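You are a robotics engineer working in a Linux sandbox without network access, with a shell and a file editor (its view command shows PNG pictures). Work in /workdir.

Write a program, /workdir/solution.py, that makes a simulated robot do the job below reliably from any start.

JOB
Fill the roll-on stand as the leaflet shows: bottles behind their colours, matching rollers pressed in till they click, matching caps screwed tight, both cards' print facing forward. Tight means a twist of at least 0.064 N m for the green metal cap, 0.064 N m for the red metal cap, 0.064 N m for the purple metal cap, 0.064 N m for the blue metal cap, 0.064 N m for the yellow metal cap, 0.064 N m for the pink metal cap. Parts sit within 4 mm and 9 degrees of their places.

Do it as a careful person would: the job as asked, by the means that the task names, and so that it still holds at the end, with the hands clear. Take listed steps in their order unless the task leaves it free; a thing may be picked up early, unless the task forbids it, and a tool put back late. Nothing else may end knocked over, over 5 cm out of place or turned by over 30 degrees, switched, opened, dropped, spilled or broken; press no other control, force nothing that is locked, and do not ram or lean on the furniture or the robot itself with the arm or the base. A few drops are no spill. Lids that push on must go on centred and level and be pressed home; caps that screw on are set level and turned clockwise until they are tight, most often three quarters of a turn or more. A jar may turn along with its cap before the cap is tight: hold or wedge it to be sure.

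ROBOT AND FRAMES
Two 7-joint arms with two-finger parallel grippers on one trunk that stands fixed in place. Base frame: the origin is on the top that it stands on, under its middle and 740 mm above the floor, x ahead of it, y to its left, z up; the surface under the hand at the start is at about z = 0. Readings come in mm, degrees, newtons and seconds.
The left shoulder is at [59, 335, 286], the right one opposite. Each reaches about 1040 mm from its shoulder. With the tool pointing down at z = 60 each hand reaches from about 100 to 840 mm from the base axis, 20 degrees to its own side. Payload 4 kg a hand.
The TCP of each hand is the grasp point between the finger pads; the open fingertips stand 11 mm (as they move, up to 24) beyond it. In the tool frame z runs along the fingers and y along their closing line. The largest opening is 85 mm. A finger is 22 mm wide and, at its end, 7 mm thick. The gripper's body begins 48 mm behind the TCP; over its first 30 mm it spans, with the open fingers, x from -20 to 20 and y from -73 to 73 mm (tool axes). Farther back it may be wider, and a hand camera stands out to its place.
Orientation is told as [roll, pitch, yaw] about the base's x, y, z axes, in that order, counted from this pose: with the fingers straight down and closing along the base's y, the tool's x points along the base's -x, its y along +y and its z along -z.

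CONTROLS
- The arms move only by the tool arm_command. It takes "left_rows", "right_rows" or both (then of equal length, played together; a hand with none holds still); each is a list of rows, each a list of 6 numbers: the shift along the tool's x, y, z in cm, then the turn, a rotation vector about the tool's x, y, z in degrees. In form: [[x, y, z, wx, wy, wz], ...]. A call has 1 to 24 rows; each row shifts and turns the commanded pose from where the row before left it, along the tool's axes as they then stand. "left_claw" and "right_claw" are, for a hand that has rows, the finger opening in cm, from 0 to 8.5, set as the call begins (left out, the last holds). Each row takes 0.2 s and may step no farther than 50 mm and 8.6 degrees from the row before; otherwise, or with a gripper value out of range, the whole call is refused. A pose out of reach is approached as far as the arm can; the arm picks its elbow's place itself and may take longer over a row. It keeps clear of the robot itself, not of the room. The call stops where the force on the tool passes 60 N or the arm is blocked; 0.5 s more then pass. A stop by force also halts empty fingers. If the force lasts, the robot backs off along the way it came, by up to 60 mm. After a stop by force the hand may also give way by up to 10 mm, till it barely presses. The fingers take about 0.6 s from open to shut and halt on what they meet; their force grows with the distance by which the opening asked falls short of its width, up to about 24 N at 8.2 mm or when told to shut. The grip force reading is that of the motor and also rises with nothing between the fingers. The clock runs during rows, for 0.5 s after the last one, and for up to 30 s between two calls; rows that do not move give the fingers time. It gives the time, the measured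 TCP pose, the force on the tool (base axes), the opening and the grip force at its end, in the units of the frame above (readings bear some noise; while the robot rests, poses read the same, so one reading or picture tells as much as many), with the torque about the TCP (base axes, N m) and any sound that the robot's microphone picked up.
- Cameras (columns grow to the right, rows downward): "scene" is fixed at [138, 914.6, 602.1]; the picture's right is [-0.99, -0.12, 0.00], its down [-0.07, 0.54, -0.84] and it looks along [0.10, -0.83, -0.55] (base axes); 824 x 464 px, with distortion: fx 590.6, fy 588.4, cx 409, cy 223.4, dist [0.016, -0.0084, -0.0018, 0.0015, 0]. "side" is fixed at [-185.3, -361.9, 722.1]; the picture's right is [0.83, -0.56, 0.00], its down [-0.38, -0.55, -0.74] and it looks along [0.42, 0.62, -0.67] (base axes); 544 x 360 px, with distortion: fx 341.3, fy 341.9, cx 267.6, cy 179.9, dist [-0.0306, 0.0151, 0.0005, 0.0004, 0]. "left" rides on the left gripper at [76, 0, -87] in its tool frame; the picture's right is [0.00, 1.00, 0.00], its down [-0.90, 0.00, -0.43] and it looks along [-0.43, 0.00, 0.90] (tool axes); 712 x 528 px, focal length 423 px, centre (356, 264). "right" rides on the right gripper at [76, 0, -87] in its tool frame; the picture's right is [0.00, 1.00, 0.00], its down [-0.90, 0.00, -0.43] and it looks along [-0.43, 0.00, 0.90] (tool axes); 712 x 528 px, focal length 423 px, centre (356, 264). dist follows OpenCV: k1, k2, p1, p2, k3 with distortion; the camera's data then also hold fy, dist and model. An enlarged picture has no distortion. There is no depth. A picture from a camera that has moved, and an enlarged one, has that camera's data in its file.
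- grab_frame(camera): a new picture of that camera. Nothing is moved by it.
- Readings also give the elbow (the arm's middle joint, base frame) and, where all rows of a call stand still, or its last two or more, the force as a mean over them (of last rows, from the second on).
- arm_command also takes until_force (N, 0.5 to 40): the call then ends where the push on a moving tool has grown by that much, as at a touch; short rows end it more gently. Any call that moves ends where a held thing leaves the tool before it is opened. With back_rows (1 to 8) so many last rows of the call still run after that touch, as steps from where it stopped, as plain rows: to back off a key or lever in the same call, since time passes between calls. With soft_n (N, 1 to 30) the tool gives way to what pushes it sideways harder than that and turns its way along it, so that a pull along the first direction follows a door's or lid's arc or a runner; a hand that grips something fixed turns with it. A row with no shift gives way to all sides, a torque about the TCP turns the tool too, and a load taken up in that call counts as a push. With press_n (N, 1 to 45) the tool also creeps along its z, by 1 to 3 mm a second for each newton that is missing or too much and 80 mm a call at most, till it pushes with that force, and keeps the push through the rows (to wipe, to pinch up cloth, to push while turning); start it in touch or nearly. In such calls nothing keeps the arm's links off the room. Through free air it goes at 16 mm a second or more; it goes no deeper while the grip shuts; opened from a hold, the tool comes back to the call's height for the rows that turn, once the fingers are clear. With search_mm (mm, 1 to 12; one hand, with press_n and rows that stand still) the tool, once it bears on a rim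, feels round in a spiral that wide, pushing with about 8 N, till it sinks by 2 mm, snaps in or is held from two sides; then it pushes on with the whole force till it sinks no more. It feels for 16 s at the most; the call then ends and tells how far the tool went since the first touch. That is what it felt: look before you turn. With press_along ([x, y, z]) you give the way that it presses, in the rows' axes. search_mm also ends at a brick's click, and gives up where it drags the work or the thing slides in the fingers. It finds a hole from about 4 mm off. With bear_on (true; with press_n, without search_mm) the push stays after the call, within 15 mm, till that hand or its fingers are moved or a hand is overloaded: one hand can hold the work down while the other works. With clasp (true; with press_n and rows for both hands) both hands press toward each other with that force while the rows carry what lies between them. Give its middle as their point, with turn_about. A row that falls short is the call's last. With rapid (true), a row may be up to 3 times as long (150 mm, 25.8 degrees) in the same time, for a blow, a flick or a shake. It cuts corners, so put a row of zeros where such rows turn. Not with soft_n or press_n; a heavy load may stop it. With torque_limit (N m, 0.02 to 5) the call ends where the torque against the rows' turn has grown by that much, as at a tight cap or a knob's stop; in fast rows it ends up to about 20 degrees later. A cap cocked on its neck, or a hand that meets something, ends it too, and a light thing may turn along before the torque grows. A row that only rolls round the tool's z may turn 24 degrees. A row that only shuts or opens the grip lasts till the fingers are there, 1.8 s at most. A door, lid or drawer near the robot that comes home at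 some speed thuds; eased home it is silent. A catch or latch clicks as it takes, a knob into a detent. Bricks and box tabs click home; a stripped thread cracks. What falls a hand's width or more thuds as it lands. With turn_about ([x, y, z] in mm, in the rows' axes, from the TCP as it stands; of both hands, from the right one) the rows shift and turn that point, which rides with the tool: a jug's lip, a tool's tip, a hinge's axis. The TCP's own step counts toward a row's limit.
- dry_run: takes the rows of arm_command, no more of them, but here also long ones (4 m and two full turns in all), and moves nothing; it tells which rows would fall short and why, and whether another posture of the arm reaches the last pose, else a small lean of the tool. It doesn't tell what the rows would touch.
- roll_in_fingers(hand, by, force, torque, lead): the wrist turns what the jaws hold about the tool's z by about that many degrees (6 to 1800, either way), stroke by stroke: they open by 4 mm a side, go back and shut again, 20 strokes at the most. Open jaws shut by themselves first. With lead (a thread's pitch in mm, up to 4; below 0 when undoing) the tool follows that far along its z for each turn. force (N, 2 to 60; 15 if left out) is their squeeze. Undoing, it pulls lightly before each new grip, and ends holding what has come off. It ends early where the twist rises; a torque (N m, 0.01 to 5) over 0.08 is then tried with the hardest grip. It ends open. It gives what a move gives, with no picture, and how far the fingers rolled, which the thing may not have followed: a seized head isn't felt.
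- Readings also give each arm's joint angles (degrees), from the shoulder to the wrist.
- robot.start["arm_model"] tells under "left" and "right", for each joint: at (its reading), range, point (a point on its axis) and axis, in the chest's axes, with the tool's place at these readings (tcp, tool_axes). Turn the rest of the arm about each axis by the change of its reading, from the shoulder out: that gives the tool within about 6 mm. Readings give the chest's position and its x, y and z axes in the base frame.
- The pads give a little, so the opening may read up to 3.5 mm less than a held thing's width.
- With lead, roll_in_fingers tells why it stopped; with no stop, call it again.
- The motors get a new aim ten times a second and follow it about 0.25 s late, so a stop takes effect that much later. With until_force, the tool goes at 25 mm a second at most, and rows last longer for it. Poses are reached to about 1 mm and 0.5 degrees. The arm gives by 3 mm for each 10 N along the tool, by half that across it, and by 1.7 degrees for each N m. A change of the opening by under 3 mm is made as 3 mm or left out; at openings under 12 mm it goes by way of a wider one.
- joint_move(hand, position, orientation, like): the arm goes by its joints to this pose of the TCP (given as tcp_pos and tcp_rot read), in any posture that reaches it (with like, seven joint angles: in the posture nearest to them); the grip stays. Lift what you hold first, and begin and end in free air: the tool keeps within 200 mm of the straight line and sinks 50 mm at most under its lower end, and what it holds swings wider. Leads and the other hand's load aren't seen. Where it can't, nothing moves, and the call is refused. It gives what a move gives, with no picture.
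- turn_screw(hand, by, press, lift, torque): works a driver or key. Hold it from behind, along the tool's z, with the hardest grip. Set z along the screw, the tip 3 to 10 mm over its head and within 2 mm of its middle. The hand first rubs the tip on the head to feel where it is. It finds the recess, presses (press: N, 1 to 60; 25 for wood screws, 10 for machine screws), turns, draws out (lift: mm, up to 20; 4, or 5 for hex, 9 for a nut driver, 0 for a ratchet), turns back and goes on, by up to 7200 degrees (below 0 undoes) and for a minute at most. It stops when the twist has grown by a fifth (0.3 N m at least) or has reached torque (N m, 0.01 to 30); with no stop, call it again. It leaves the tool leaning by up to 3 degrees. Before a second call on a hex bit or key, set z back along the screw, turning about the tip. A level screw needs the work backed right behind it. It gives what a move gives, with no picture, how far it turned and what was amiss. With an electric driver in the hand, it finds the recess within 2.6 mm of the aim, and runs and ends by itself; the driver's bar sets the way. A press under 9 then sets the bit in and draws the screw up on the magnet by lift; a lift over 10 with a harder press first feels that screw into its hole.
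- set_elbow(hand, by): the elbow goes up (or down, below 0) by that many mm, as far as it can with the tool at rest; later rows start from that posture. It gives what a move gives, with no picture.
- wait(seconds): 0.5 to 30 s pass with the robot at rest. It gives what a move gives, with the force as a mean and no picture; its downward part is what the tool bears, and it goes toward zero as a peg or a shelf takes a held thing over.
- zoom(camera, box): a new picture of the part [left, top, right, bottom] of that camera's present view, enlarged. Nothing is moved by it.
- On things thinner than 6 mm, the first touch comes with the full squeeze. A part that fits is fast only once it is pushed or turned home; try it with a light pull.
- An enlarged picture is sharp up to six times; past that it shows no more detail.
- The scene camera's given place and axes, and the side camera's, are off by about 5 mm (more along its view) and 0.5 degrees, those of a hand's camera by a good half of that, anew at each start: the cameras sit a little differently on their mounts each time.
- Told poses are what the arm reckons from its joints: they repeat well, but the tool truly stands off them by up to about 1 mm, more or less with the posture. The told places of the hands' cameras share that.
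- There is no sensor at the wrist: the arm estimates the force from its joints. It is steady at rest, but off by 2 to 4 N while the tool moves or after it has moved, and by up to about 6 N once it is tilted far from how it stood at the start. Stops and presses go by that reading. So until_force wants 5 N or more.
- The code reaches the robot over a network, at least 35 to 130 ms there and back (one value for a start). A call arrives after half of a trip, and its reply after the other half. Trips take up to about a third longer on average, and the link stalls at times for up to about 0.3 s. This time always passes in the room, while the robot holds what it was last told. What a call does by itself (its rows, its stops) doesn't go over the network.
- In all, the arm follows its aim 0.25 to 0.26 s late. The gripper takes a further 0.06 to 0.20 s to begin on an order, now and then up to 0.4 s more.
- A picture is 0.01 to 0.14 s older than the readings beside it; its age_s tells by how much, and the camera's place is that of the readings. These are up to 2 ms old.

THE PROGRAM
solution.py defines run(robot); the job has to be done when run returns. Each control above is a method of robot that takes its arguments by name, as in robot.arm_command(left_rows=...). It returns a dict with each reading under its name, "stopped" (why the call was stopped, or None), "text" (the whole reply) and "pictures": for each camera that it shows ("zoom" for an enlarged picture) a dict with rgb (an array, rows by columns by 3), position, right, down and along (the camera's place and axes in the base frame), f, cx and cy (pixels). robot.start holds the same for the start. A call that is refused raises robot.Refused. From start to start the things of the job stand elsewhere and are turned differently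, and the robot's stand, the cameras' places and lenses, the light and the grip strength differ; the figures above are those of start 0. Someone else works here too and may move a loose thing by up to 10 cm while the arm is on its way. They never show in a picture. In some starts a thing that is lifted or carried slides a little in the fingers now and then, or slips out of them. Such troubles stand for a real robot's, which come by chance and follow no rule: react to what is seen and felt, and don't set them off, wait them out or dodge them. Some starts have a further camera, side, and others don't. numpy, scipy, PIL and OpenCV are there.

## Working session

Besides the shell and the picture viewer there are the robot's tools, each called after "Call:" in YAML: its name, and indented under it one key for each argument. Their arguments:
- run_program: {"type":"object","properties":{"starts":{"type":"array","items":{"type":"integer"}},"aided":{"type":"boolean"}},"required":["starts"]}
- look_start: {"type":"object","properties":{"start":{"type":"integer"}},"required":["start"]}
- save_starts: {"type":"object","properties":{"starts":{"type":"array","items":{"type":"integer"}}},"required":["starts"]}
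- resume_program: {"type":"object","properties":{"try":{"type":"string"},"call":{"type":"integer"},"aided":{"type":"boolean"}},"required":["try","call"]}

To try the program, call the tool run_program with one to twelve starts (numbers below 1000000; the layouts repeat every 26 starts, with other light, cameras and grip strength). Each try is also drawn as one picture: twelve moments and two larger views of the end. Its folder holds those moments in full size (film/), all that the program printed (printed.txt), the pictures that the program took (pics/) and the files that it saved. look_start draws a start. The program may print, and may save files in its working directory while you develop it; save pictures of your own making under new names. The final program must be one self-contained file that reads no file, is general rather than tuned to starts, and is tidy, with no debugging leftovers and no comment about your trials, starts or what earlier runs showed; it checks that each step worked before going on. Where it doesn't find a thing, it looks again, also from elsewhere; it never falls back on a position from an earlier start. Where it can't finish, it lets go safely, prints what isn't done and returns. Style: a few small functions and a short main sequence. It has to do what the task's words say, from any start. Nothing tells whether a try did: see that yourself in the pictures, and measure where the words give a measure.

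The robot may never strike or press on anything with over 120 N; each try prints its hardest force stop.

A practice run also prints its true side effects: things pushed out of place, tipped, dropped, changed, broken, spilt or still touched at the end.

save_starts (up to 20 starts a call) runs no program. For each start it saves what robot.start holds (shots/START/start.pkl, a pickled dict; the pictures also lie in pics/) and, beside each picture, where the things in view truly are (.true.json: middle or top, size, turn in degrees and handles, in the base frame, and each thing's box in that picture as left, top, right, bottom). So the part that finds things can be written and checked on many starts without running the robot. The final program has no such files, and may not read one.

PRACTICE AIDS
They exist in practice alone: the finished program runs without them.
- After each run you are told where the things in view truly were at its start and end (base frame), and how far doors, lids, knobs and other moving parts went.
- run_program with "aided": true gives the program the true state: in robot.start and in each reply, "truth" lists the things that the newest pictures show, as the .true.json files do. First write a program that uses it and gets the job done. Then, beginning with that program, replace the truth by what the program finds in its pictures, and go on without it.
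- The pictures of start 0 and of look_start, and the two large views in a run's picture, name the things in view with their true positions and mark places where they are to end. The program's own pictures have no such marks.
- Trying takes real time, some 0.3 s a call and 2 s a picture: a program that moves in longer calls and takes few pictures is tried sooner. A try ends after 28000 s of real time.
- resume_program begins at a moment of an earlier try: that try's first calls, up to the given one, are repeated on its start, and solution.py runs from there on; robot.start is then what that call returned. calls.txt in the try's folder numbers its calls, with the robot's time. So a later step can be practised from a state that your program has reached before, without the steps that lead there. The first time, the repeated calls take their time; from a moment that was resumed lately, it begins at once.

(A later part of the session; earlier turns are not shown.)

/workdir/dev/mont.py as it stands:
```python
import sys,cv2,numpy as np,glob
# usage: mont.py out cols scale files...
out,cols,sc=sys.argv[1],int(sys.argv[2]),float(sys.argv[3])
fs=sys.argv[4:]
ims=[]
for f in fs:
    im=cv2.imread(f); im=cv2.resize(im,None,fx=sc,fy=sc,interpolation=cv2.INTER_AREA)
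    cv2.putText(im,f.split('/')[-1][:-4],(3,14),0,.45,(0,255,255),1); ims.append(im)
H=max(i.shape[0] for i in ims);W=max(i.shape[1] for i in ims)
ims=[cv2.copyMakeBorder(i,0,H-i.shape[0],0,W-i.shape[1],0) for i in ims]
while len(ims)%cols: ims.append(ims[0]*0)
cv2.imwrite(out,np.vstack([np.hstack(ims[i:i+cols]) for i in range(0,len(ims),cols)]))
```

Call:
run_program:
  starts: [1,6]

```text
start 1: the program ran to its end; ended at 17 s after 19 calls; force stops 0; side effects: none; picture: runs/025_start1/film.png
truly, at the start (base frame, mm): roll-on stand middle [237.0, 235.0, 16.0], turned -130.0 degrees; green roll-on bottle middle [308.0, 358.0, 34.0], turned -132.0 degrees; red roll-on bottle middle [396.0, 294.0, 34.0], turned -151.0 degrees; purple roll-on bottle middle [323.0, 404.0, 34.0], turned -106.0 degrees; blue roll-on bottle middle [366.0, 480.0, 34.0], turned -97.0 degrees; yellow roll-on bottle middle [193.0, 337.0, 34.0], turned -117.0 degrees; pink roll-on bottle middle [360.0, 381.0, 34.0], turned -148.0 degrees; header card middle [465.0, 220.0, 80.0], turned -124.0 degrees; price card middle [437.0, 239.0, 32.0], turned -124.0 degrees; green roller insert middle [11.0, 212.0, 6.0], turned 83.0 degrees; red roller insert middle [268.0, -50.0, 6.0], turned 117.0 degrees; purple roller insert middle [312.0, 94.0, 6.0], turned -104.0 degrees; blue roller insert middle [69.0, 232.0, 6.0], turned 17.0 degrees; yellow roller insert middle [113.0, 263.0, 6.0], turned -165.0 degrees; pink roller insert middle [203.0, -73.0, 6.0], turned -112.0 degrees; green metal cap middle [22.0, 79.0, 9.0], turned -72.0 degrees
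truly, at the end (base frame, mm): roll-on stand middle [237.0, 235.0, 16.0], turned -130.0 degrees; green roll-on bottle middle [308.0, 358.0, 34.0], turned -132.0 degrees; red roll-on bottle middle [396.0, 294.0, 34.0], turned -151.0 degrees; purple roll-on bottle middle [323.0, 404.0, 34.0], turned -106.0 degrees; blue roll-on bottle middle [366.0, 480.0, 34.0], turned -97.0 degrees; yellow roll-on bottle middle [193.0, 337.0, 34.0], turned -117.0 degrees; pink roll-on bottle middle [360.0, 381.0, 34.0], turned -148.0 degrees; header card middle [465.0, 220.0, 80.0], turned -124.0 degrees; price card middle [437.0, 239.0, 32.0], turned -124.0 degrees; green roller insert middle [11.0, 212.0, 6.0], turned 83.0 degrees; red roller insert middle [268.0, -50.0, 6.0], turned 117.0 degrees; purple roller insert middle [312.0, 94.0, 6.0], turned -104.0 degrees; blue roller insert middle [69.0, 232.0, 6.0], turned 17.0 degrees; yellow roller insert middle [113.0, 263.0, 6.0], turned -165.0 degrees; pink roller insert middle [203.0, -73.0, 6.0], turned -112.0 degrees; green metal cap middle [22.0, 79.0, 9.0], turned -72.0 degrees
real 15 cpu 1

start 6: the program ran to its end; ended at 16 s after 19 calls; force stops 0; side effects: none; picture: runs/025_start6/film.png
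truly, at the start (base frame, mm): roll-on stand middle [265.0, 99.0, 16.0], turned -46.0 degrees; green roll-on bottle middle [304.0, 226.0, 34.0], turned -104.0 degrees; red roll-on bottle middle [547.0, 279.0, 34.0], turned -105.0 degrees; purple roll-on bottle middle [301.0, 338.0, 34.0], turned -126.0 degrees; blue roll-on bottle middle [402.0, 211.0, 34.0], turned -127.0 degrees; yellow roll-on bottle middle [227.0, 299.0, 34.0], turned -98.0 degrees; pink roll-on bottle middle [377.0, 163.0, 34.0], turned -61.0 degrees; header card middle [498.0, 141.0, 80.0], turned -118.0 degrees; price card middle [468.0, 157.0, 32.0], turned -118.0 degrees; green roller insert middle [68.0, 134.0, 6.0], turned 2.0 degrees; red roller insert middle [277.0, -72.0, 6.0], turned 36.0 degrees; purple roller insert middle [296.0, -35.0, 6.0], turned -99.0 degrees; blue roller insert middle [388.0, 29.0, 6.0], turned -138.0 degrees; yellow roller insert middle [340.0, 252.0, 6.0], turned 148.0 degrees; pink roller insert middle [356.0, -21.0, 6.0], turned -44.0 degrees; green metal cap middle [-3.0, 127.0, 15.0], turned -172.0 degrees
truly, at the end (base frame, mm): roll-on stand middle [265.0, 99.0, 16.0], turned -46.0 degrees; green roll-on bottle middle [304.0, 226.0, 34.0], turned -104.0 degrees; red roll-on bottle middle [547.0, 279.0, 34.0], turned -105.0 degrees; purple roll-on bottle middle [301.0, 338.0, 34.0], turned -126.0 degrees; blue roll-on bottle middle [402.0, 211.0, 34.0], turned -127.0 degrees; yellow roll-on bottle middle [227.0, 299.0, 34.0], turned -98.0 degrees; pink roll-on bottle middle [377.0, 163.0, 34.0], turned -61.0 degrees; header card middle [498.0, 141.0, 80.0], turned -118.0 degrees; price card middle [468.0, 157.0, 32.0], turned -118.0 degrees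; green roller insert middle [68.0, 134.0, 6.0], turned 2.0 degrees; red roller insert middle [277.0, -72.0, 6.0], turned 36.0 degrees; purple roller insert middle [296.0, -35.0, 6.0], turned -99.0 degrees; blue roller insert middle [388.0, 29.0, 6.0], turned -138.0 degrees; yellow roller insert middle [340.0, 252.0, 6.0], turned 148.0 degrees; pink roller insert middle [356.0, -21.0, 6.0], turned -44.0 degrees; green metal cap middle [-3.0, 127.0, 15.0], turned -172.0 degrees
real 15 cpu 1
```

```bash
cd /workdir; ls -la --time-style=full-iso runs/025_start1 runs/025_start6 | cut -c30-; cut -c1-200 runs/025_start1/log.txt; python3 dev/mont.py dev/v.png 4 0.5 $(ls runs/025_start[16]/pics/*right.png | grep -v 000_)
```

```text
4096 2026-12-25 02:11:34.023710266 +0000 .
4096 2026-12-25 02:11:13.567711185 +0000 ..
 350 1970-01-01 00:00:00.000000000 +0000 calls.txt
4096 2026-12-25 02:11:34.011710267 +0000 film
6791 1970-01-01 00:00:00.000000000 +0000 film.png
1271 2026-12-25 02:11:29.247710481 +0000 log.txt
4096 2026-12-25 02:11:29.214060231 +0000 pics
  14 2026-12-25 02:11:29.311710478 +0000 printed.txt
6115 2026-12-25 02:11:13.578520457 +0000 solution.py



4096 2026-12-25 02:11:31.203710393 +0000 .
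4096 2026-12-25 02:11:13.567711185 +0000 ..
 347 1970-01-01 00:00:00.000000000 +0000 calls.txt
4096 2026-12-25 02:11:31.183710394 +0000 film
0689 1970-01-01 00:00:00.000000000 +0000 film.png
1342 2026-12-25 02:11:26.287710614 +0000 log.txt
4096 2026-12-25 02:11:26.264683694 +0000 pics
  14 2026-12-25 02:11:26.351710611 +0000 printed.txt
6115 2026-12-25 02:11:10.056371837 +0000 solution.py
[1.9] arm_c r n4 p[372.8  44.  369.3] r[ 0. -0.  0.] F-1.4 w85.2 J[ 49.  24.  -2.  64.   1.  92. 130.]  
[3.1] arm_c l n3 p[421.8 622.5 369.4] r[ 0. -0.  0.] F0.1 w85.2 J[ -22.   22.   27.   70.  -10.   91. -133.]  
[3.1] dry_r r every row is in reach
[5.7] arm_c r n8 p[179.4 221.1 392.5] r[ 0.  0. 30.] F-0.2 w85.2 J[ 74.  39. -10.  35.   6. 106. 130.]  
[5.7] grab_ {'camera': 'right'}
[5.7] zoom {'camera': 'right', 'box': [250, 129, 456, 281]}
[5.7] dry_r r every row is in reach
[7.3] arm_c r n2 p[179.8 220.9 392.3] r[ 0.  0. 30.] F-0.2 w85.2 J[ 74.  39. -10.  35.   6. 106. 130.]  
[7.3] grab_ {'camera': 'right'}
[7.3] zoom {'camera': 'right', 'box': [251, 128, 456, 281]}
[7.3] dry_r r every row is in reach
[11.8] arm_c r n16 p[237.1 202.4 406.2] r[ -0.   0. -90.] F-0.8 w85.2 J[ 75.  39.  12.  33.  -8. 109.  22.]  
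[13.6] arm_c r n6 p[255.5 196.3 410.3] r[  -0.    0. -130.] F-0.2 w85.2 J[ 74.  39.  17.  32. -12. 110. -15.]  
[13.6] grab_ {'camera': 'right'}
[13.6] zoom {'camera': 'right', 'box': [195, 22, 416, 185]}
[13.6] dry_r r every row is in reach
[16.7] arm_c r n9 p[236.7 142.7 393. ] r[  0.   0. 170.] F0.7 w85.2 J[ 85.  28.  30.  56. -14.  99. -70.]  
[16.7] grab_ {'camera': 'right'}
[16.7] zoom {'camera': 'right', 'box': [155, 91, 343, 230]}
```

View /workdir/dev/v.png

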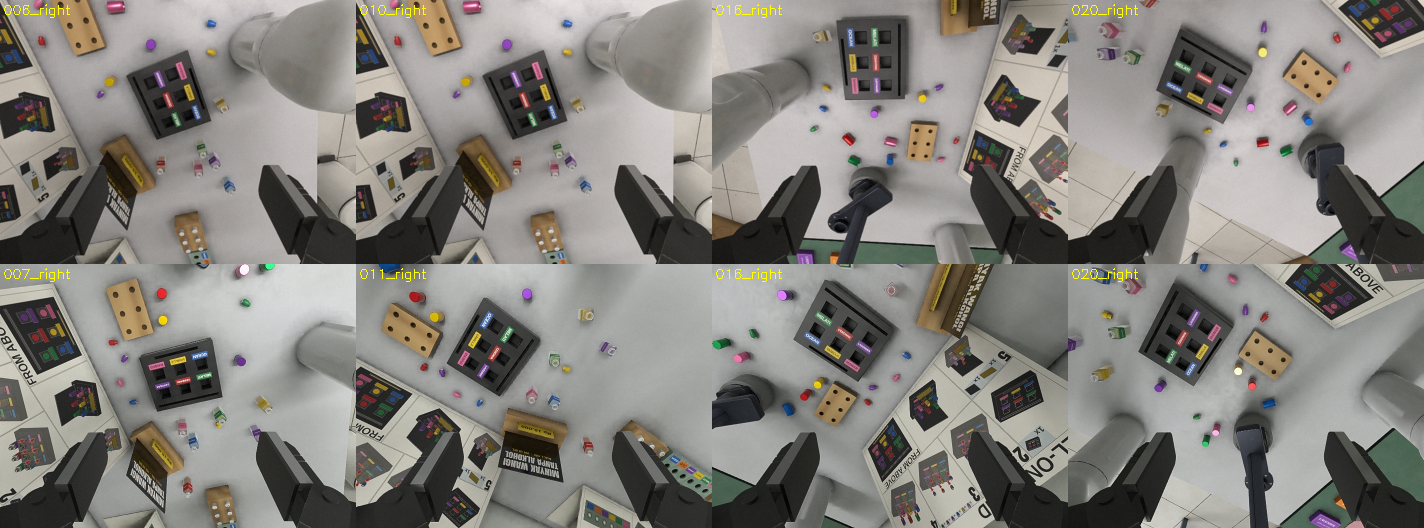

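```bash
cd /workdir; ls; ls src dev runs | head -100; cat src/a_base.py src/b_things.py src/c_vision.py
```

```text
dev
pics
runs
shots
solution.py
src
start0
dev:
base0.py
c1.py
c2.py
e1.py
e10.py
e11.py
e12.py
e13.py
e14.py
e15.py
e16.py
e17.py
e2.py
e3.py
e4.py
e5.py
e6.py
e7.py
e8.py
e9.py
g1.py
hooks.py
kin0.py
m0.png
m12.png
m18.png
m24.png
m6.png
mont.py
r1.py
s1.py
truth.py
v.png
vis0.py
x0.py

runs:
003_start0
004_start0
005_start0
007_start0
008_start0
009_start0
010_start0
011_start0
012_start0
013_start0
014_start0
015_start0
016_start0
017_start0
018_start0
019_start0
020_start0
021_start0
022_start0
023_start0
024_start0
025_start1
025_start6

src:
a_base.py
b_things.py
c_vision.py
d_arm.py
e_cell.py
"""Fills the roll-on stand: bottles, rollers, caps, then the two cards.

Lengths are in mm and angles in degrees. A pose is a 4x4 matrix in the base frame. A hand's pose
has the tool's axes and its origin at the fingertips. A part's pose has its origin at the part's
middle and its z along the axis that ends up pointing up.
"""
from itertools import combinations, product

import cv2
import numpy as np
from numpy.linalg import inv, norm
from scipy.optimize import least_squares

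# ---------------------------------------------------------------- geometry

UP = np.array([0.0, 0.0, 1.0])
DOWN = np.diag([-1.0, 1.0, -1.0, 1.0])


def shift(x=0.0, y=0.0, z=0.0):
    pose = np.eye(4)
    pose[:3, 3] = x, y, z
    return pose


def turn(x=0.0, y=0.0, z=0.0):
    """The turn with this rotation vector."""
    pose = np.eye(4)
    pose[:3, :3] = cv2.Rodrigues(np.radians([x, y, z]))[0]
    return pose


def place(x, y, z, yaw=0.0, pitch=0.0):
    return shift(x, y, z) @ turn(z=yaw) @ turn(y=pitch)


def rotation_vector(pose):
    return np.degrees(cv2.Rodrigues(pose[:3, :3])[0].ravel())


def apply(pose, points):
    return np.asarray(points) @ pose[:3, :3].T + pose[:3, 3]


def wrap(angle):
    return (angle + 180) % 360 - 180


def bearing(vector):
    return np.degrees(np.arctan2(vector[1], vector[0]))


def heading(angle):
    return np.array([np.cos(np.radians(angle)), np.sin(np.radians(angle)), 0.0])


def grid(*axes):
    return np.array(list(product(*axes)), float)


def balls(centres, radius):
    return np.c_[centres, np.broadcast_to(radius, len(centres))]


def revolved(*rings):
    """Points on rings (radius, z) about the z axis."""
    return np.array([radius * heading(a) + z * UP for radius, z in rings for a in range(0, 360, 15)])


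# ---------------------------------------------------------------- the things of the job

HUES = {"green": (141, 22), "red": (0, 10), "purple": (274, 22), "blue": (218, 20),
        "yellow": (49, 8), "pink": (335, 12), "wood": (30, 10)}
COLOURS = ("green", "red", "purple", "blue", "yellow", "pink")

# The stand's frame lies on the table under its middle, y toward its back.
STAND_TOP = 32.0
POCKETS = dict(zip(COLOURS, grid((26, -22), (-48, 0, 48))[:, ::-1]))
LABELS = np.array([grid((x - 17, x + 17), (y - 27, y - 15), (STAND_TOP,)) for x, y in POCKETS.values()])

# ---------------------------------------------------------------- pictures

DIRECTIONS = np.array([heading(a)[:2] for a in range(0, 360, 15)])


class Camera:
    """What is learnt about a camera: its colour cast and how far it sits off its told place."""

    def __init__(self, name, picture):
        self.name, self.f, self.size = name, picture["f"], np.array(picture["rgb"].shape[1::-1])
        pixels = picture["rgb"][::4, ::4].reshape(-1, 3).astype(float)
        top = pixels.max(1)
        grey = pixels[(np.ptp(pixels, axis=1) < 0.2 * top) & (top > 50) & (top < 245)]
        self.gains = np.median(grey.mean(1, keepdims=True) / grey, 0).astype(np.float32)
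        self.offset = np.eye(4)


class View:
    """One picture, kept as the outlines of its coloured patches."""

    def __init__(self, camera, picture, slip=0.0):
        self.camera, self.f = camera, picture["f"]
        self.centre, self.size = np.array([picture["cx"], picture["cy"]]), np.array(picture["rgb"].shape[1::-1])
        u, _, vt = np.linalg.svd(np.c_[picture["right"], picture["down"], picture["along"]])
        self.told = shift(*(picture["position"] - slip))
        self.told[:3, :3] = u @ vt
        smooth = cv2.GaussianBlur(picture["rgb"].astype(np.float32), (0, 0), 0.7)
        hue, saturation, value = cv2.split(cv2.cvtColor(smooth * camera.gains, cv2.COLOR_RGB2HSV))
        self.patches = {}
        for colour, (middle, width) in HUES.items():
            mask = (np.abs(wrap(hue - middle)) < width) & (saturation > 0.3) & (saturation * value > 18)
            found = cv2.findContours(mask.astype(np.uint8), cv2.RETR_EXTERNAL, cv2.CHAIN_APPROX_NONE)[0]
            self.patches[colour] = [c[:, 0] + 0.5 for c in found if cv2.contourArea(c) >= 4]

    @property
    def pose(self):
        return self.told @ self.camera.offset

    def project(self, points):
        pose = self.pose
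        local = (points - pose[:3, 3]) @ pose[:3, :3]
        return local[..., :2] / np.maximum(local[..., 2:], 1.0) * self.f + self.centre

    def lift(self, pixels, height):
        """Where the rays through these pixels come down to a height."""
        pose = self.pose
        rays = np.c_[(pixels - self.centre) / self.f, np.ones(len(pixels))] @ pose[:3, :3].T
        return pose[:3, 3] + rays * ((height - pose[2, 3]) / np.minimum(rays[:, 2], -0.02))[:, None]

    def spots(self, colour, height):
        """Middle and area of each patch of a colour, taken to lie level at a height."""
        spots = []
        for patch in self.patches[colour]:
            hull = cv2.convexHull(self.lift(patch, height)[:, :2].astype(np.float32))
            m = cv2.moments(hull)
            if m["m00"] > 0:
                spots.append((m["m10"] / m["m00"], m["m01"] / m["m00"], m["m00"]))
        return np.reshape(spots, (-1, 3))

    def extents(self, pieces):
        """How far each convex piece (a set of points) reaches in each direction of the picture."""
        return (self.project(pieces) @ DIRECTIONS.T).max(1)

    def scale(self, pieces):
        """Pixels per mm at the pieces."""
        return self.f / max((pieces.mean((0, 1)) - self.told[:3, 3]) @ self.told[:3, 2], 1.0)

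    def measure(self, pieces, colours, slack):
        """The extents of the colours within slack of the pieces; NaN where they run on beyond."""
        seen = np.full((len(pieces), len(DIRECTIONS)), np.nan)
        limits = self.extents(pieces) + slack * self.scale(pieces) + 3
        for i, colour in enumerate(colours):
            pixels = np.vstack(self.patches[colour] + [np.zeros((0, 2))])
            reach = pixels @ DIRECTIONS.T
            near = (reach <= limits[i]).all(1)
            if near.sum() >= 6:
                pixels, reach = pixels[near], reach[near]
                cut = (reach > limits[i] - 1.5).any(1) | (pixels < 2).any(1) | (pixels > self.size - 2).any(1)
                seen[i] = np.where(cut[reach.argmax(0)], np.nan, reach.max(0) + 0.5)
        return seen


def fit(shape, colours, guess, spread, views, slacks=(8, 3, 1.5)):
    """Fits shape(x, view), one convex piece per colour, to the outlines in the views.

    Returns x and, for each view, the share of the shape's outline that the picture bears out.
    """
    guess = x = np.array(guess, float)

    def misfits(x, seen, tolerance):
        pieces = [shape(x, view) for view in views]
        return np.array([(view.extents(p) - s) / (tolerance * view.scale(p) + 0.7)
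                         for view, p, s in zip(views, pieces, seen)])

    def costs(x, seen, tolerance):
        off = np.nan_to_num(misfits(x, seen, tolerance)).ravel()
        return np.r_[np.sign(off) * np.sqrt(np.log1p(off ** 2)), (x - guess) / spread]

    for slack in slacks:
        seen = [view.measure(shape(x, view), colours, slack) for view in views]
        x = least_squares(costs, x, args=(seen, slack / 5), method="lm", xtol=1e-4, ftol=1e-4).x
    seen = [view.measure(shape(x, view), colours, 3) for view in views]
    return x, (np.abs(np.nan_to_num(misfits(x, seen, 0.8), nan=9)) < 1).mean((1, 2))


def match_pattern(view, marks, height, area, tolerance):
    """Level poses (x, y, yaw) that lay the six coloured marks on patches, with the count of hits."""
    spots = [view.spots(colour, height) for colour in COLOURS]
    spots = [s[(s[:, 2] > 0.3 * area) & (s[:, 2] < 2.2 * area), :2] for s in spots]
    for i, j in combinations(range(6), 2):
        for a, b in product(spots[i], spots[j]):
            if abs(norm(a - b) - norm(marks[i] - marks[j])) < tolerance:
                yaw = bearing(b - a) - bearing(marks[j] - marks[i])
                turned = marks @ turn(z=yaw)[:2, :2].T
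                origin = (a + b - turned[i] - turned[j]) / 2
                gaps = [norm(s - m - origin, axis=1).min(initial=99) for s, m in zip(spots, turned)]
                yield np.sum(np.maximum(1 - (np.array(gaps) / tolerance) ** 2, 0)), [*origin, yaw]


def stand_shape(x, view):
    return apply(place(x[0], x[1], 0, x[2]), LABELS)


def find_stand(views):
    """The stand's x, y and yaw from the view that shows its labels best, or None."""
    found = [m for view in views for m in match_pattern(view, LABELS.mean(1)[:, :2], STAND_TOP, 408, 6)]
    hits, pose = max(found, key=lambda m: m[0], default=(0, None))
    return pose if hits > 3.3 else None
```

```bash
cd /workdir; cat src/d_arm.py src/e_cell.py dev/hooks.py dev/s1.py dev/truth.py
```

```text
# ---------------------------------------------------------------- one arm

TO_TCP = shift(z=-24)
MOUNT = shift(76.3, 0, -110.5) @ turn(y=-25.5) @ turn(z=90)
UPPER_ARM, FOREARM, HAND = 421.0, 314.5, 333.5
STILL = [0.0] * 6


def hand_boxes(opening):
    """The gripper as boxes (low corner, high corner) in the hand's frame, mirrored in y."""
    y = opening / 2
    return np.array([[(-11, y, -38), (11, y + 6.5, 0)], [(-7, y, -44), (7, y + 13, -6.5)],
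                     [(-20, 0, -72), (20, y + 28, -44)], [(-20, 0, -110), (20, 75, -65)],
                     [(-53, 0, -146), (101, 18, -110)], [(35, 0, -194), (81, 42, -162)]], float)


def links(shoulder, elbow, hand):
    """Balls along the upper arm, the forearm and the wrist."""
    wrist, palm = apply(hand, [(0, 0, -HAND), (0, 0, -140)])
    lines = [(shoulder + 0.35 * (elbow - shoulder), elbow, 7), (elbow, wrist, 8), (wrist, palm, 7)]
    return balls(np.vstack([np.linspace(*line) for line in lines]), [48] * 15 + [42] * 7)


class Arm:
    """Moves one arm and its camera, and keeps track of the pose that it was last sent to."""

    def __init__(self, robot, side):
        self.robot, self.side, self.sign = robot, side, 1 if side == "left" else -1
        self.shoulder = np.array([60.0, 330.0 * self.sign, 286.0])
        self.read(robot.start)
        self.aim, self.claw = self.pose, self.opening
        picture = robot.start["pictures"][side]
        self.camera = Camera(side, picture)
        self.slip = picture["position"] - (self.pose @ MOUNT)[:3, 3]

    def read(self, reply):
        roll, pitch, yaw = reply[f"{self.side}_tcp_rot"]
        self.pose = place(*reply[f"{self.side}_tcp_pos"], yaw, pitch) @ turn(x=roll) @ DOWN @ inv(TO_TCP)
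        self.push = reply[f"{self.side}_contact_force"][2]
        self.opening = reply[f"{self.side}_opening"]
        self.joints = reply[f"{self.side}_joint angles"]
        self.elbow = np.array(reply[f"{self.side}_elbow"], float)
        self.text = reply["text"]

    def elbow_for(self, hand):
        """The elbow's highest place for a pose of the hand, or None if that is out of reach."""
        line = apply(hand, (0, 0, -HAND)) - self.shoulder
        span = norm(line)
        if not 252 < span < 725 or norm(line[:2]) < 150:
            return None
        along, line = (UPPER_ARM ** 2 - FOREARM ** 2 + span ** 2) / (2 * span), line / span
        across = UP - line * line[2]
        elbow = along * line + np.sqrt(UPPER_ARM ** 2 - along ** 2) * across / norm(across)
        bend = (span * line - elbow) @ hand[:3, 2] / FOREARM
        return self.shoulder + elbow if bend > np.cos(np.radians(111)) else None

    def body(self):
        """Balls over the moving parts of the arm as it stands."""
        hand = apply(self.pose, [(0, 0, -20), (0, 0, -80), (80, 0, -125), (58, 0, -178)])
        return np.vstack([links(self.shoulder, self.elbow, self.pose), balls(hand, [45, 80, 32, 50])])

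    def posture(self, hand=None):
        """The wrist's bearing and radius, the tips' height, the tool's lean (2) and its spin."""
        pose = self.aim if hand is None else hand
        wrist, axis = apply(pose, (0, 0, -HAND)) - self.shoulder, np.cross(-UP, pose[:3, 2])
        lean = axis / max(norm(axis), 1e-9) * np.degrees(np.arctan2(norm(axis), -pose[2, 2]))
        spin = wrap(bearing((turn(*-lean) @ pose)[:3, 0]) - bearing(wrist))
        if hand is None:
            spin += 360 * round((-self.sign * self.joints[6] - spin) / 360)
        return np.array([bearing(wrist), norm(wrist[:2]), pose[2, 3], lean[0], lean[1], spin])

    def hand_at(self, around, radius, height, lean_x, lean_y, spin):
        """The pose for a posture, with the radius brought within reach."""
        hand = turn(lean_x, lean_y) @ turn(z=around + spin + 180) @ DOWN
        rise = height - HAND * hand[2, 2] - self.shoulder[2]
        radius = np.clip(radius, *np.sqrt(np.maximum(np.array([254, 723]) ** 2 - rise ** 2, 160 ** 2)))
        hand[:3, 3] = self.shoulder + radius * heading(around) + HAND * hand[:3, 2]
        hand[2, 3] = height
        return hand

    def effort(self, a, b):
        """About how many rows lie between two postures."""
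        d = b - a
        way = norm([np.radians(d[0]) * (a[1] + b[1]) / 2, d[1], d[2]]) + 5 * norm(d[3:5])
        return max(way / 42, norm([d[3], d[4], d[0] + d[5]]) / 8.2)

    def glide(self, a, b):
        """Poses from one posture to another, the wrist going straight where its column lets it."""
        poses, arc = [], min(abs(b[0] - a[0]) / 180, 0.95)
        for t in np.linspace(0, 1, int(self.effort(a, b)) + 2)[1:]:
            now = a + (b - a) * t
            now[1] = np.sinc(arc) / ((1 - t) * np.sinc(arc * (1 - t)) / a[1] + t * np.sinc(arc * t) / b[1])
            poses.append(self.hand_at(*now))
        return poses

    def rows(self, path, longest=48.0, widest=8.5):
        rows, last = [], self.aim @ TO_TCP
        for pose in path:
            step, last = inv(last) @ pose @ TO_TCP, pose @ TO_TCP
            move, spin = step[:3, 3], rotation_vector(step)
            only_rolls = norm(move) + norm(spin[:2]) < 1e-4
            count = int(max(norm(move) / longest, norm(spin) / (max(widest, 21) if only_rolls else widest))) + 1
            for _ in range(count):
                rows.append(np.round([*(move / count / 10), *(spin / count)], 5).tolist())
                move = move @ turn(*spin / count)[:3, :3]
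        return rows

    def can_follow(self, path):
        corners = path[::-1][::len(path) // 24 + 1][::-1]
        reply = self.robot.dry_run(**{f"{self.side}_rows": self.rows(corners, 4000, 180)})
        return "fall short" not in reply["text"]

    def play(self, path, claw=None, rest=0, **options):
        """Goes through the poses; False if the arm was stopped on the way."""
        rows = self.rows(path) + [STILL] * rest
        if claw is not None:
            self.claw, options[f"{self.side}_claw"] = claw, claw / 10
        for first in range(0, len(rows), 24):
            reply = self.robot.arm_command(**{f"{self.side}_rows": rows[first:first + 24]}, **options)
            self.read(reply)
            if reply["stopped"] or "out of reach" in self.text:
                self.aim = self.pose
                return False
        self.aim = path[-1]
        return True

    def move(self, path, claw=None):
        """Goes through free air, and learns from where the hand ends how far its aim is off."""
        arrived = self.play(path, claw, rest=1)
        error = inv(self.aim) @ self.pose
        self.aim = self.aim @ shift(*0.6 * error[:3, 3]) @ turn(*0.6 * rotation_vector(error))
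        return arrived

    def settle(self, hand):
        for _ in range(3):
            if norm((self.pose - hand)[:2, 3]) < 0.6 and abs((self.pose - hand)[2, 3]) < 1.0:
                break
            self.move([hand])

    def raise_elbow(self):
        best = self.elbow_for(self.pose)
        if best is not None and norm(best - self.elbow) > 80:
            self.read(self.robot.set_elbow(hand=self.side, by=300))

    def picture(self, points=None, margin=0.0):
        """A view from the hand's camera: all of it, or enlarged around the points."""
        if points is None:
            picture = self.robot.grab_frame(camera=self.side)["pictures"][self.side]
        else:
            local = apply(inv(self.pose @ MOUNT), np.reshape(points, (-1, 3)))
            size, pixels = self.camera.size, local[:, :2] / local[:, 2:] * self.camera.f
            span = np.ptp(pixels, axis=0) + 2 * margin * self.camera.f / local[:, 2].mean()
            half = size / 2 * np.clip((span / size).max(), 1 / 6, 1)
            middle = np.clip((pixels.min(0) + pixels.max(0) + size) / 2, half, size - half)
            box = np.rint([*(middle - half), *(middle + half)]).astype(int).tolist()
            picture = self.robot.zoom(camera=self.side, box=box)["pictures"]["zoom"]
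        self.slip = 0.85 * self.slip + 0.15 * (picture["position"] - (self.pose @ MOUNT)[:3, 3])
        return View(self.camera, picture, self.slip)


# ---------------------------------------------------------------- both arms among the obstacles

NO_BALLS = np.zeros((0, 4))
ROBOT = np.vstack([balls(grid((60,), (-330, 330), range(10, 330, 20)), 50),
                   balls(grid((0,), (0,), (15, 45, 70)), 48),
                   balls(grid(range(-90, 71, 20), (0,), (90,)), 32),
                   balls(np.linspace((0, 0, 100), (-200, 0, 750), 20), 32)])


def gap(some, others):
    distances = norm(some[:, None, :3] - others[:, :3], axis=2) - some[:, 3:] - others[:, 3]
    return distances.min(initial=999.0)


class Cell:
    """Plans and makes the moves of both arms among what is known to be in the way."""

    def __init__(self, robot):
        self.arms = [Arm(robot, "right"), Arm(robot, "left")]
        self.obstacles = {"robot": ROBOT}
        self.floor = 0.0

    def solids(self, *left_out):
        return np.vstack([b for name, b in self.obstacles.items() if name not in left_out])

    def clearance(self, arm, hand, opening, solids, load=NO_BALLS):
        """How far the arm stays from the solids at a pose; load is balls in the hand's frame."""
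        elbow, boxes = arm.elbow_for(hand), hand_boxes(opening)
        middles, halves = boxes.mean(1), (boxes[:, 1] - boxes[:, 0]) / 2
        lowest = hand[2, 3] + middles @ np.r_[hand[2, 0], -abs(hand[2, 1]), hand[2, 2]] - halves @ abs(hand[2, :3])
        if elbow is None or lowest[2:].min() < self.floor + 6:
            return -999.0
        local = apply(inv(hand), solids[:, :3])
        near = norm(local + (0, 0, 90), axis=1) - solids[:, 3] < 290
        local, radii = local[near], solids[near, 3]
        mirrored = np.c_[local[:, 0], abs(local[:, 1]), local[:, 2]]
        outside = norm(np.maximum(abs(mirrored[:, None] - middles) - halves, 0), axis=2).min(1) - radii
        chain = links(arm.shoulder, elbow, hand)
        tall = solids[solids[:, 2] + solids[:, 3] > chain[:, 2].min() - 70]
        return min(outside.min(initial=999.0), gap(chain, tall), gap(load, balls(local, radii)))

    def route(self, arm, goal, opening, load=NO_BALLS, extra=NO_BALLS, start=None):
        """The lowest clear way to a pose, as a list of poses, or None."""
        solids, end = np.vstack([self.solids(), extra]), arm.posture(goal)
        first = arm.posture(start)
        ends = [self.clearance(arm, p, opening, solids, load) for p in (arm.hand_at(*first), goal)]
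        for height, reach in product((0, 120, 190, 260, 330, 400), (999, 520, 300)):
            vias = [np.r_[p[0], min(p[1], reach), max(p[2], height), p[3:]] for p in (first, end)]
            stops = [first] + [v for v, p in zip(vias, (first, end)) if norm(v - p) > 1] + [end]
            path = [pose for a, b in zip(stops, stops[1:]) for pose in arm.glide(a, b)][:-1] + [goal]
            needs = [min(14, *ends) - 1 if i < 3 else max(min(14, *ends) - 1, 1) for i in range(len(path))]
            if all(self.clearance(arm, p, opening, solids, load) >= n for p, n in zip(path, needs)):
                return path
        return None

    def make_way(self, arm, path):
        """Takes the other arm away from where this one is to go."""
        other = self.arms[1 - self.arms.index(arm)]
        swept = np.vstack([np.vstack([links(arm.shoulder, arm.elbow_for(p), p), balls([apply(p, (0, 0, -90))], 105)])
                           for p in path[::-2] if arm.elbow_for(p) is not None])
        room, now = gap(other.body(), swept), other.posture()
        if room > 30 or self.floor > 0:
            return
        options = []
        for around, radius in product(range(-30, 151, 20), (250, 450)):
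            posture = np.array([around * other.sign, radius, 340, 0, 0, np.clip(now[5], -120, 120)])
            hand = other.hand_at(*posture)
            body = np.vstack([links(other.shoulder, other.elbow_for(hand), hand), balls([apply(hand, (0, 0, -90))], 105)])
            options.append((min(gap(body, swept), 150) - other.effort(now, posture) - radius / 20, gap(body, swept), hand))
        for _, gained, hand in sorted(options, key=lambda option: -option[0])[:8]:
            way = self.route(other, hand, other.claw, extra=arm.body()) if gained > room + 10 else None
            if way and other.can_follow(way):
                self.follow(other, way)
                return

    def follow(self, arm, path, claw=None):
        """Goes along a path, and lifts the elbow again whenever the tool's spin has drawn it aside."""
        begin = 0
        for i, pose in enumerate(path, 1):
            if i == len(path) or (abs(wrap(arm.posture(pose)[5] - arm.posture()[5])) > 110 and i < len(path) - 3):
                if not arm.move(path[begin:i], claw):
                    return False
                begin = i
                arm.raise_elbow()
        return True

    def travel(self, arm, goal, claw=None, load=NO_BALLS, then=()):
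        """Goes to a pose, if the arm can get there and go on through the poses in then."""
        path = self.route(arm, goal, arm.claw if claw is None else claw, load)
        if path is None:
            return False
        self.make_way(arm, path + list(then))
        return arm.can_follow(path + list(then)) and self.follow(arm, path, claw)

    def in_sight(self, eye, target, solids):
        solids = solids[(solids[:, 3] < 200) & (norm(solids[:, :3] - target, axis=1) > 22)]
        line = eye - target
        along = np.clip((solids[:, :3] - target) @ line / (line @ line), 0, 1)
        return (norm(solids[:, :3] - target - along[:, None] * line, axis=1) - solids[:, 3]).min() > 7

    def viewpoints(self, arm, points, distance, slant, side):
        """Poses from which the arm's camera takes in the points, each with its cost."""
        target, now = points.mean(0), arm.posture()
        for around, askew, tilt, steeper in product(range(0, 360, 30), (0, -50, 50), (0, -22, 22), (0, -10, 14)):
            hand = place(0, 0, 0, around + 180 + askew, tilt) @ DOWN
            eye = target + distance * place(0, 0, 0, around, slant + steeper)[:3, 2]
            hand[:3, 3] = eye - hand[:3, :3] @ MOUNT[:3, 3]
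            local = apply(inv(hand @ MOUNT), points)
            u, v = (local[:, :2] / local[:, 2:]).T
            if abs(u).max() < 0.76 and -0.56 < v.min() and v.max() < 0.13 and arm.elbow_for(hand) is not None:
                posture = arm.posture(hand)
                cost = arm.effort(now, posture) + abs(askew) / 12 + abs(tilt) / 4 + abs(steeper) / 3
                if abs(posture[5]) < 145:
                    yield cost + (0 if side is None else abs(wrap(around - side)) / 3), arm, hand

    def face(self, points, distance, arms=None, slant=28, side=None, load=NO_BALLS, through=()):
        """Brings a camera to where it sees the points from about that far; gives its arm, or None."""
        points, solids = np.reshape(points, (-1, 3)), self.solids()
        for farther in (1, 1.4, 2):
            options = [o for arm in arms or self.arms for o in self.viewpoints(arm, points, distance * farther, slant, side)]
            tries = 0
            for _, arm, hand in sorted(options, key=lambda option: option[0]):
                if (tries < 6 and self.in_sight((hand @ MOUNT)[:3, 3], points.mean(0), self.solids(*through))
                        and self.clearance(arm, hand, arm.claw, solids, load) > 14):
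                    tries += 1
                    if self.travel(arm, hand, load=load):
                        return arm
        return None




import time as _t, pickle as _pk
np.set_printoptions(precision=1, suppress=True, linewidth=200)
class _Spy:
    def __init__(s, robot): s.r=robot; s.start=robot.start; s.t=0; s.log=open('log.txt','w'); s.truth={}
    def __getattr__(s, name):
        def call(**k):
            t=_t.time(); r=getattr(s.r,name)(**k); s.t=r.get('time',s.t)
            side=k.get('hand') or ('left' if 'left_rows' in k else 'right')
            extra=[l[:260] for l in r['text'].split('\n') if not l.startswith(('left_','right_','chest','time','left joints','right joints'))]
            if name in('zoom','grab_frame'): line=f"{k}"
            elif name=='dry_run': line=side[0]+' '+r['text'][:200]
            else: line=f"{side[0]} n{len(k.get(side+'_rows',[]))} p{np.array(r[side+'_tcp_pos'])} r{np.array(r[side+'_tcp_rot']).round()} F{r[side+'_contact_force'][2]} w{r[side+'_opening']} J{np.array(r[side+'_joint angles']).round()} { {a:b for a,b in k.items() if 'rows' not in a} or ''} {extra or ''}"
            s.log.write(f"[{s.t:.1f}] {name[:5]} {line}\n"); s.log.flush()
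            for x in r.get('truth') or []: s.truth[x['name']]=x
            return r
        return call
_run=run
def run(robot):
    global SPY
    SPY=_Spy(robot); t=_t.time(); c=_t.process_time()
    try: _run(SPY)
    finally: print('real',round(_t.time()-t),'cpu',round(_t.process_time()-c))
def note(*a):
    SPY.log.write('   # '+' '.join(map(str,a))+'\n'); SPY.log.flush()
def run(robot):
    cell=Cell(robot); cell.floor=315
    views=[View(Camera(n,p),p) for n,p in robot.start['pictures'].items()]
    st=find_stand(views)
    for arm in cell.arms:
        arm.move([shift(z=max(345-arm.pose[2,3],0))@arm.pose]); arm.raise_elbow()
    arm=cell.arms[0]; b=bearing(np.r_[st[:2],0]-arm.shoulder)
    for s in (135,45,-45,-135):
        if cell.face(stand_shape(st,None),470,[arm],slant=18,side=b+s):
            arm.picture(); arm.picture(stand_shape(st,None),15)
import pickle, json, glob, numpy as np
def truth(s):
    T={}
    for f in sorted(glob.glob(f'/workdir/shots/{s}/pics/*.true.json')):
        for t in json.load(open(f))['things']: T[t['name']]=t
    return T
```

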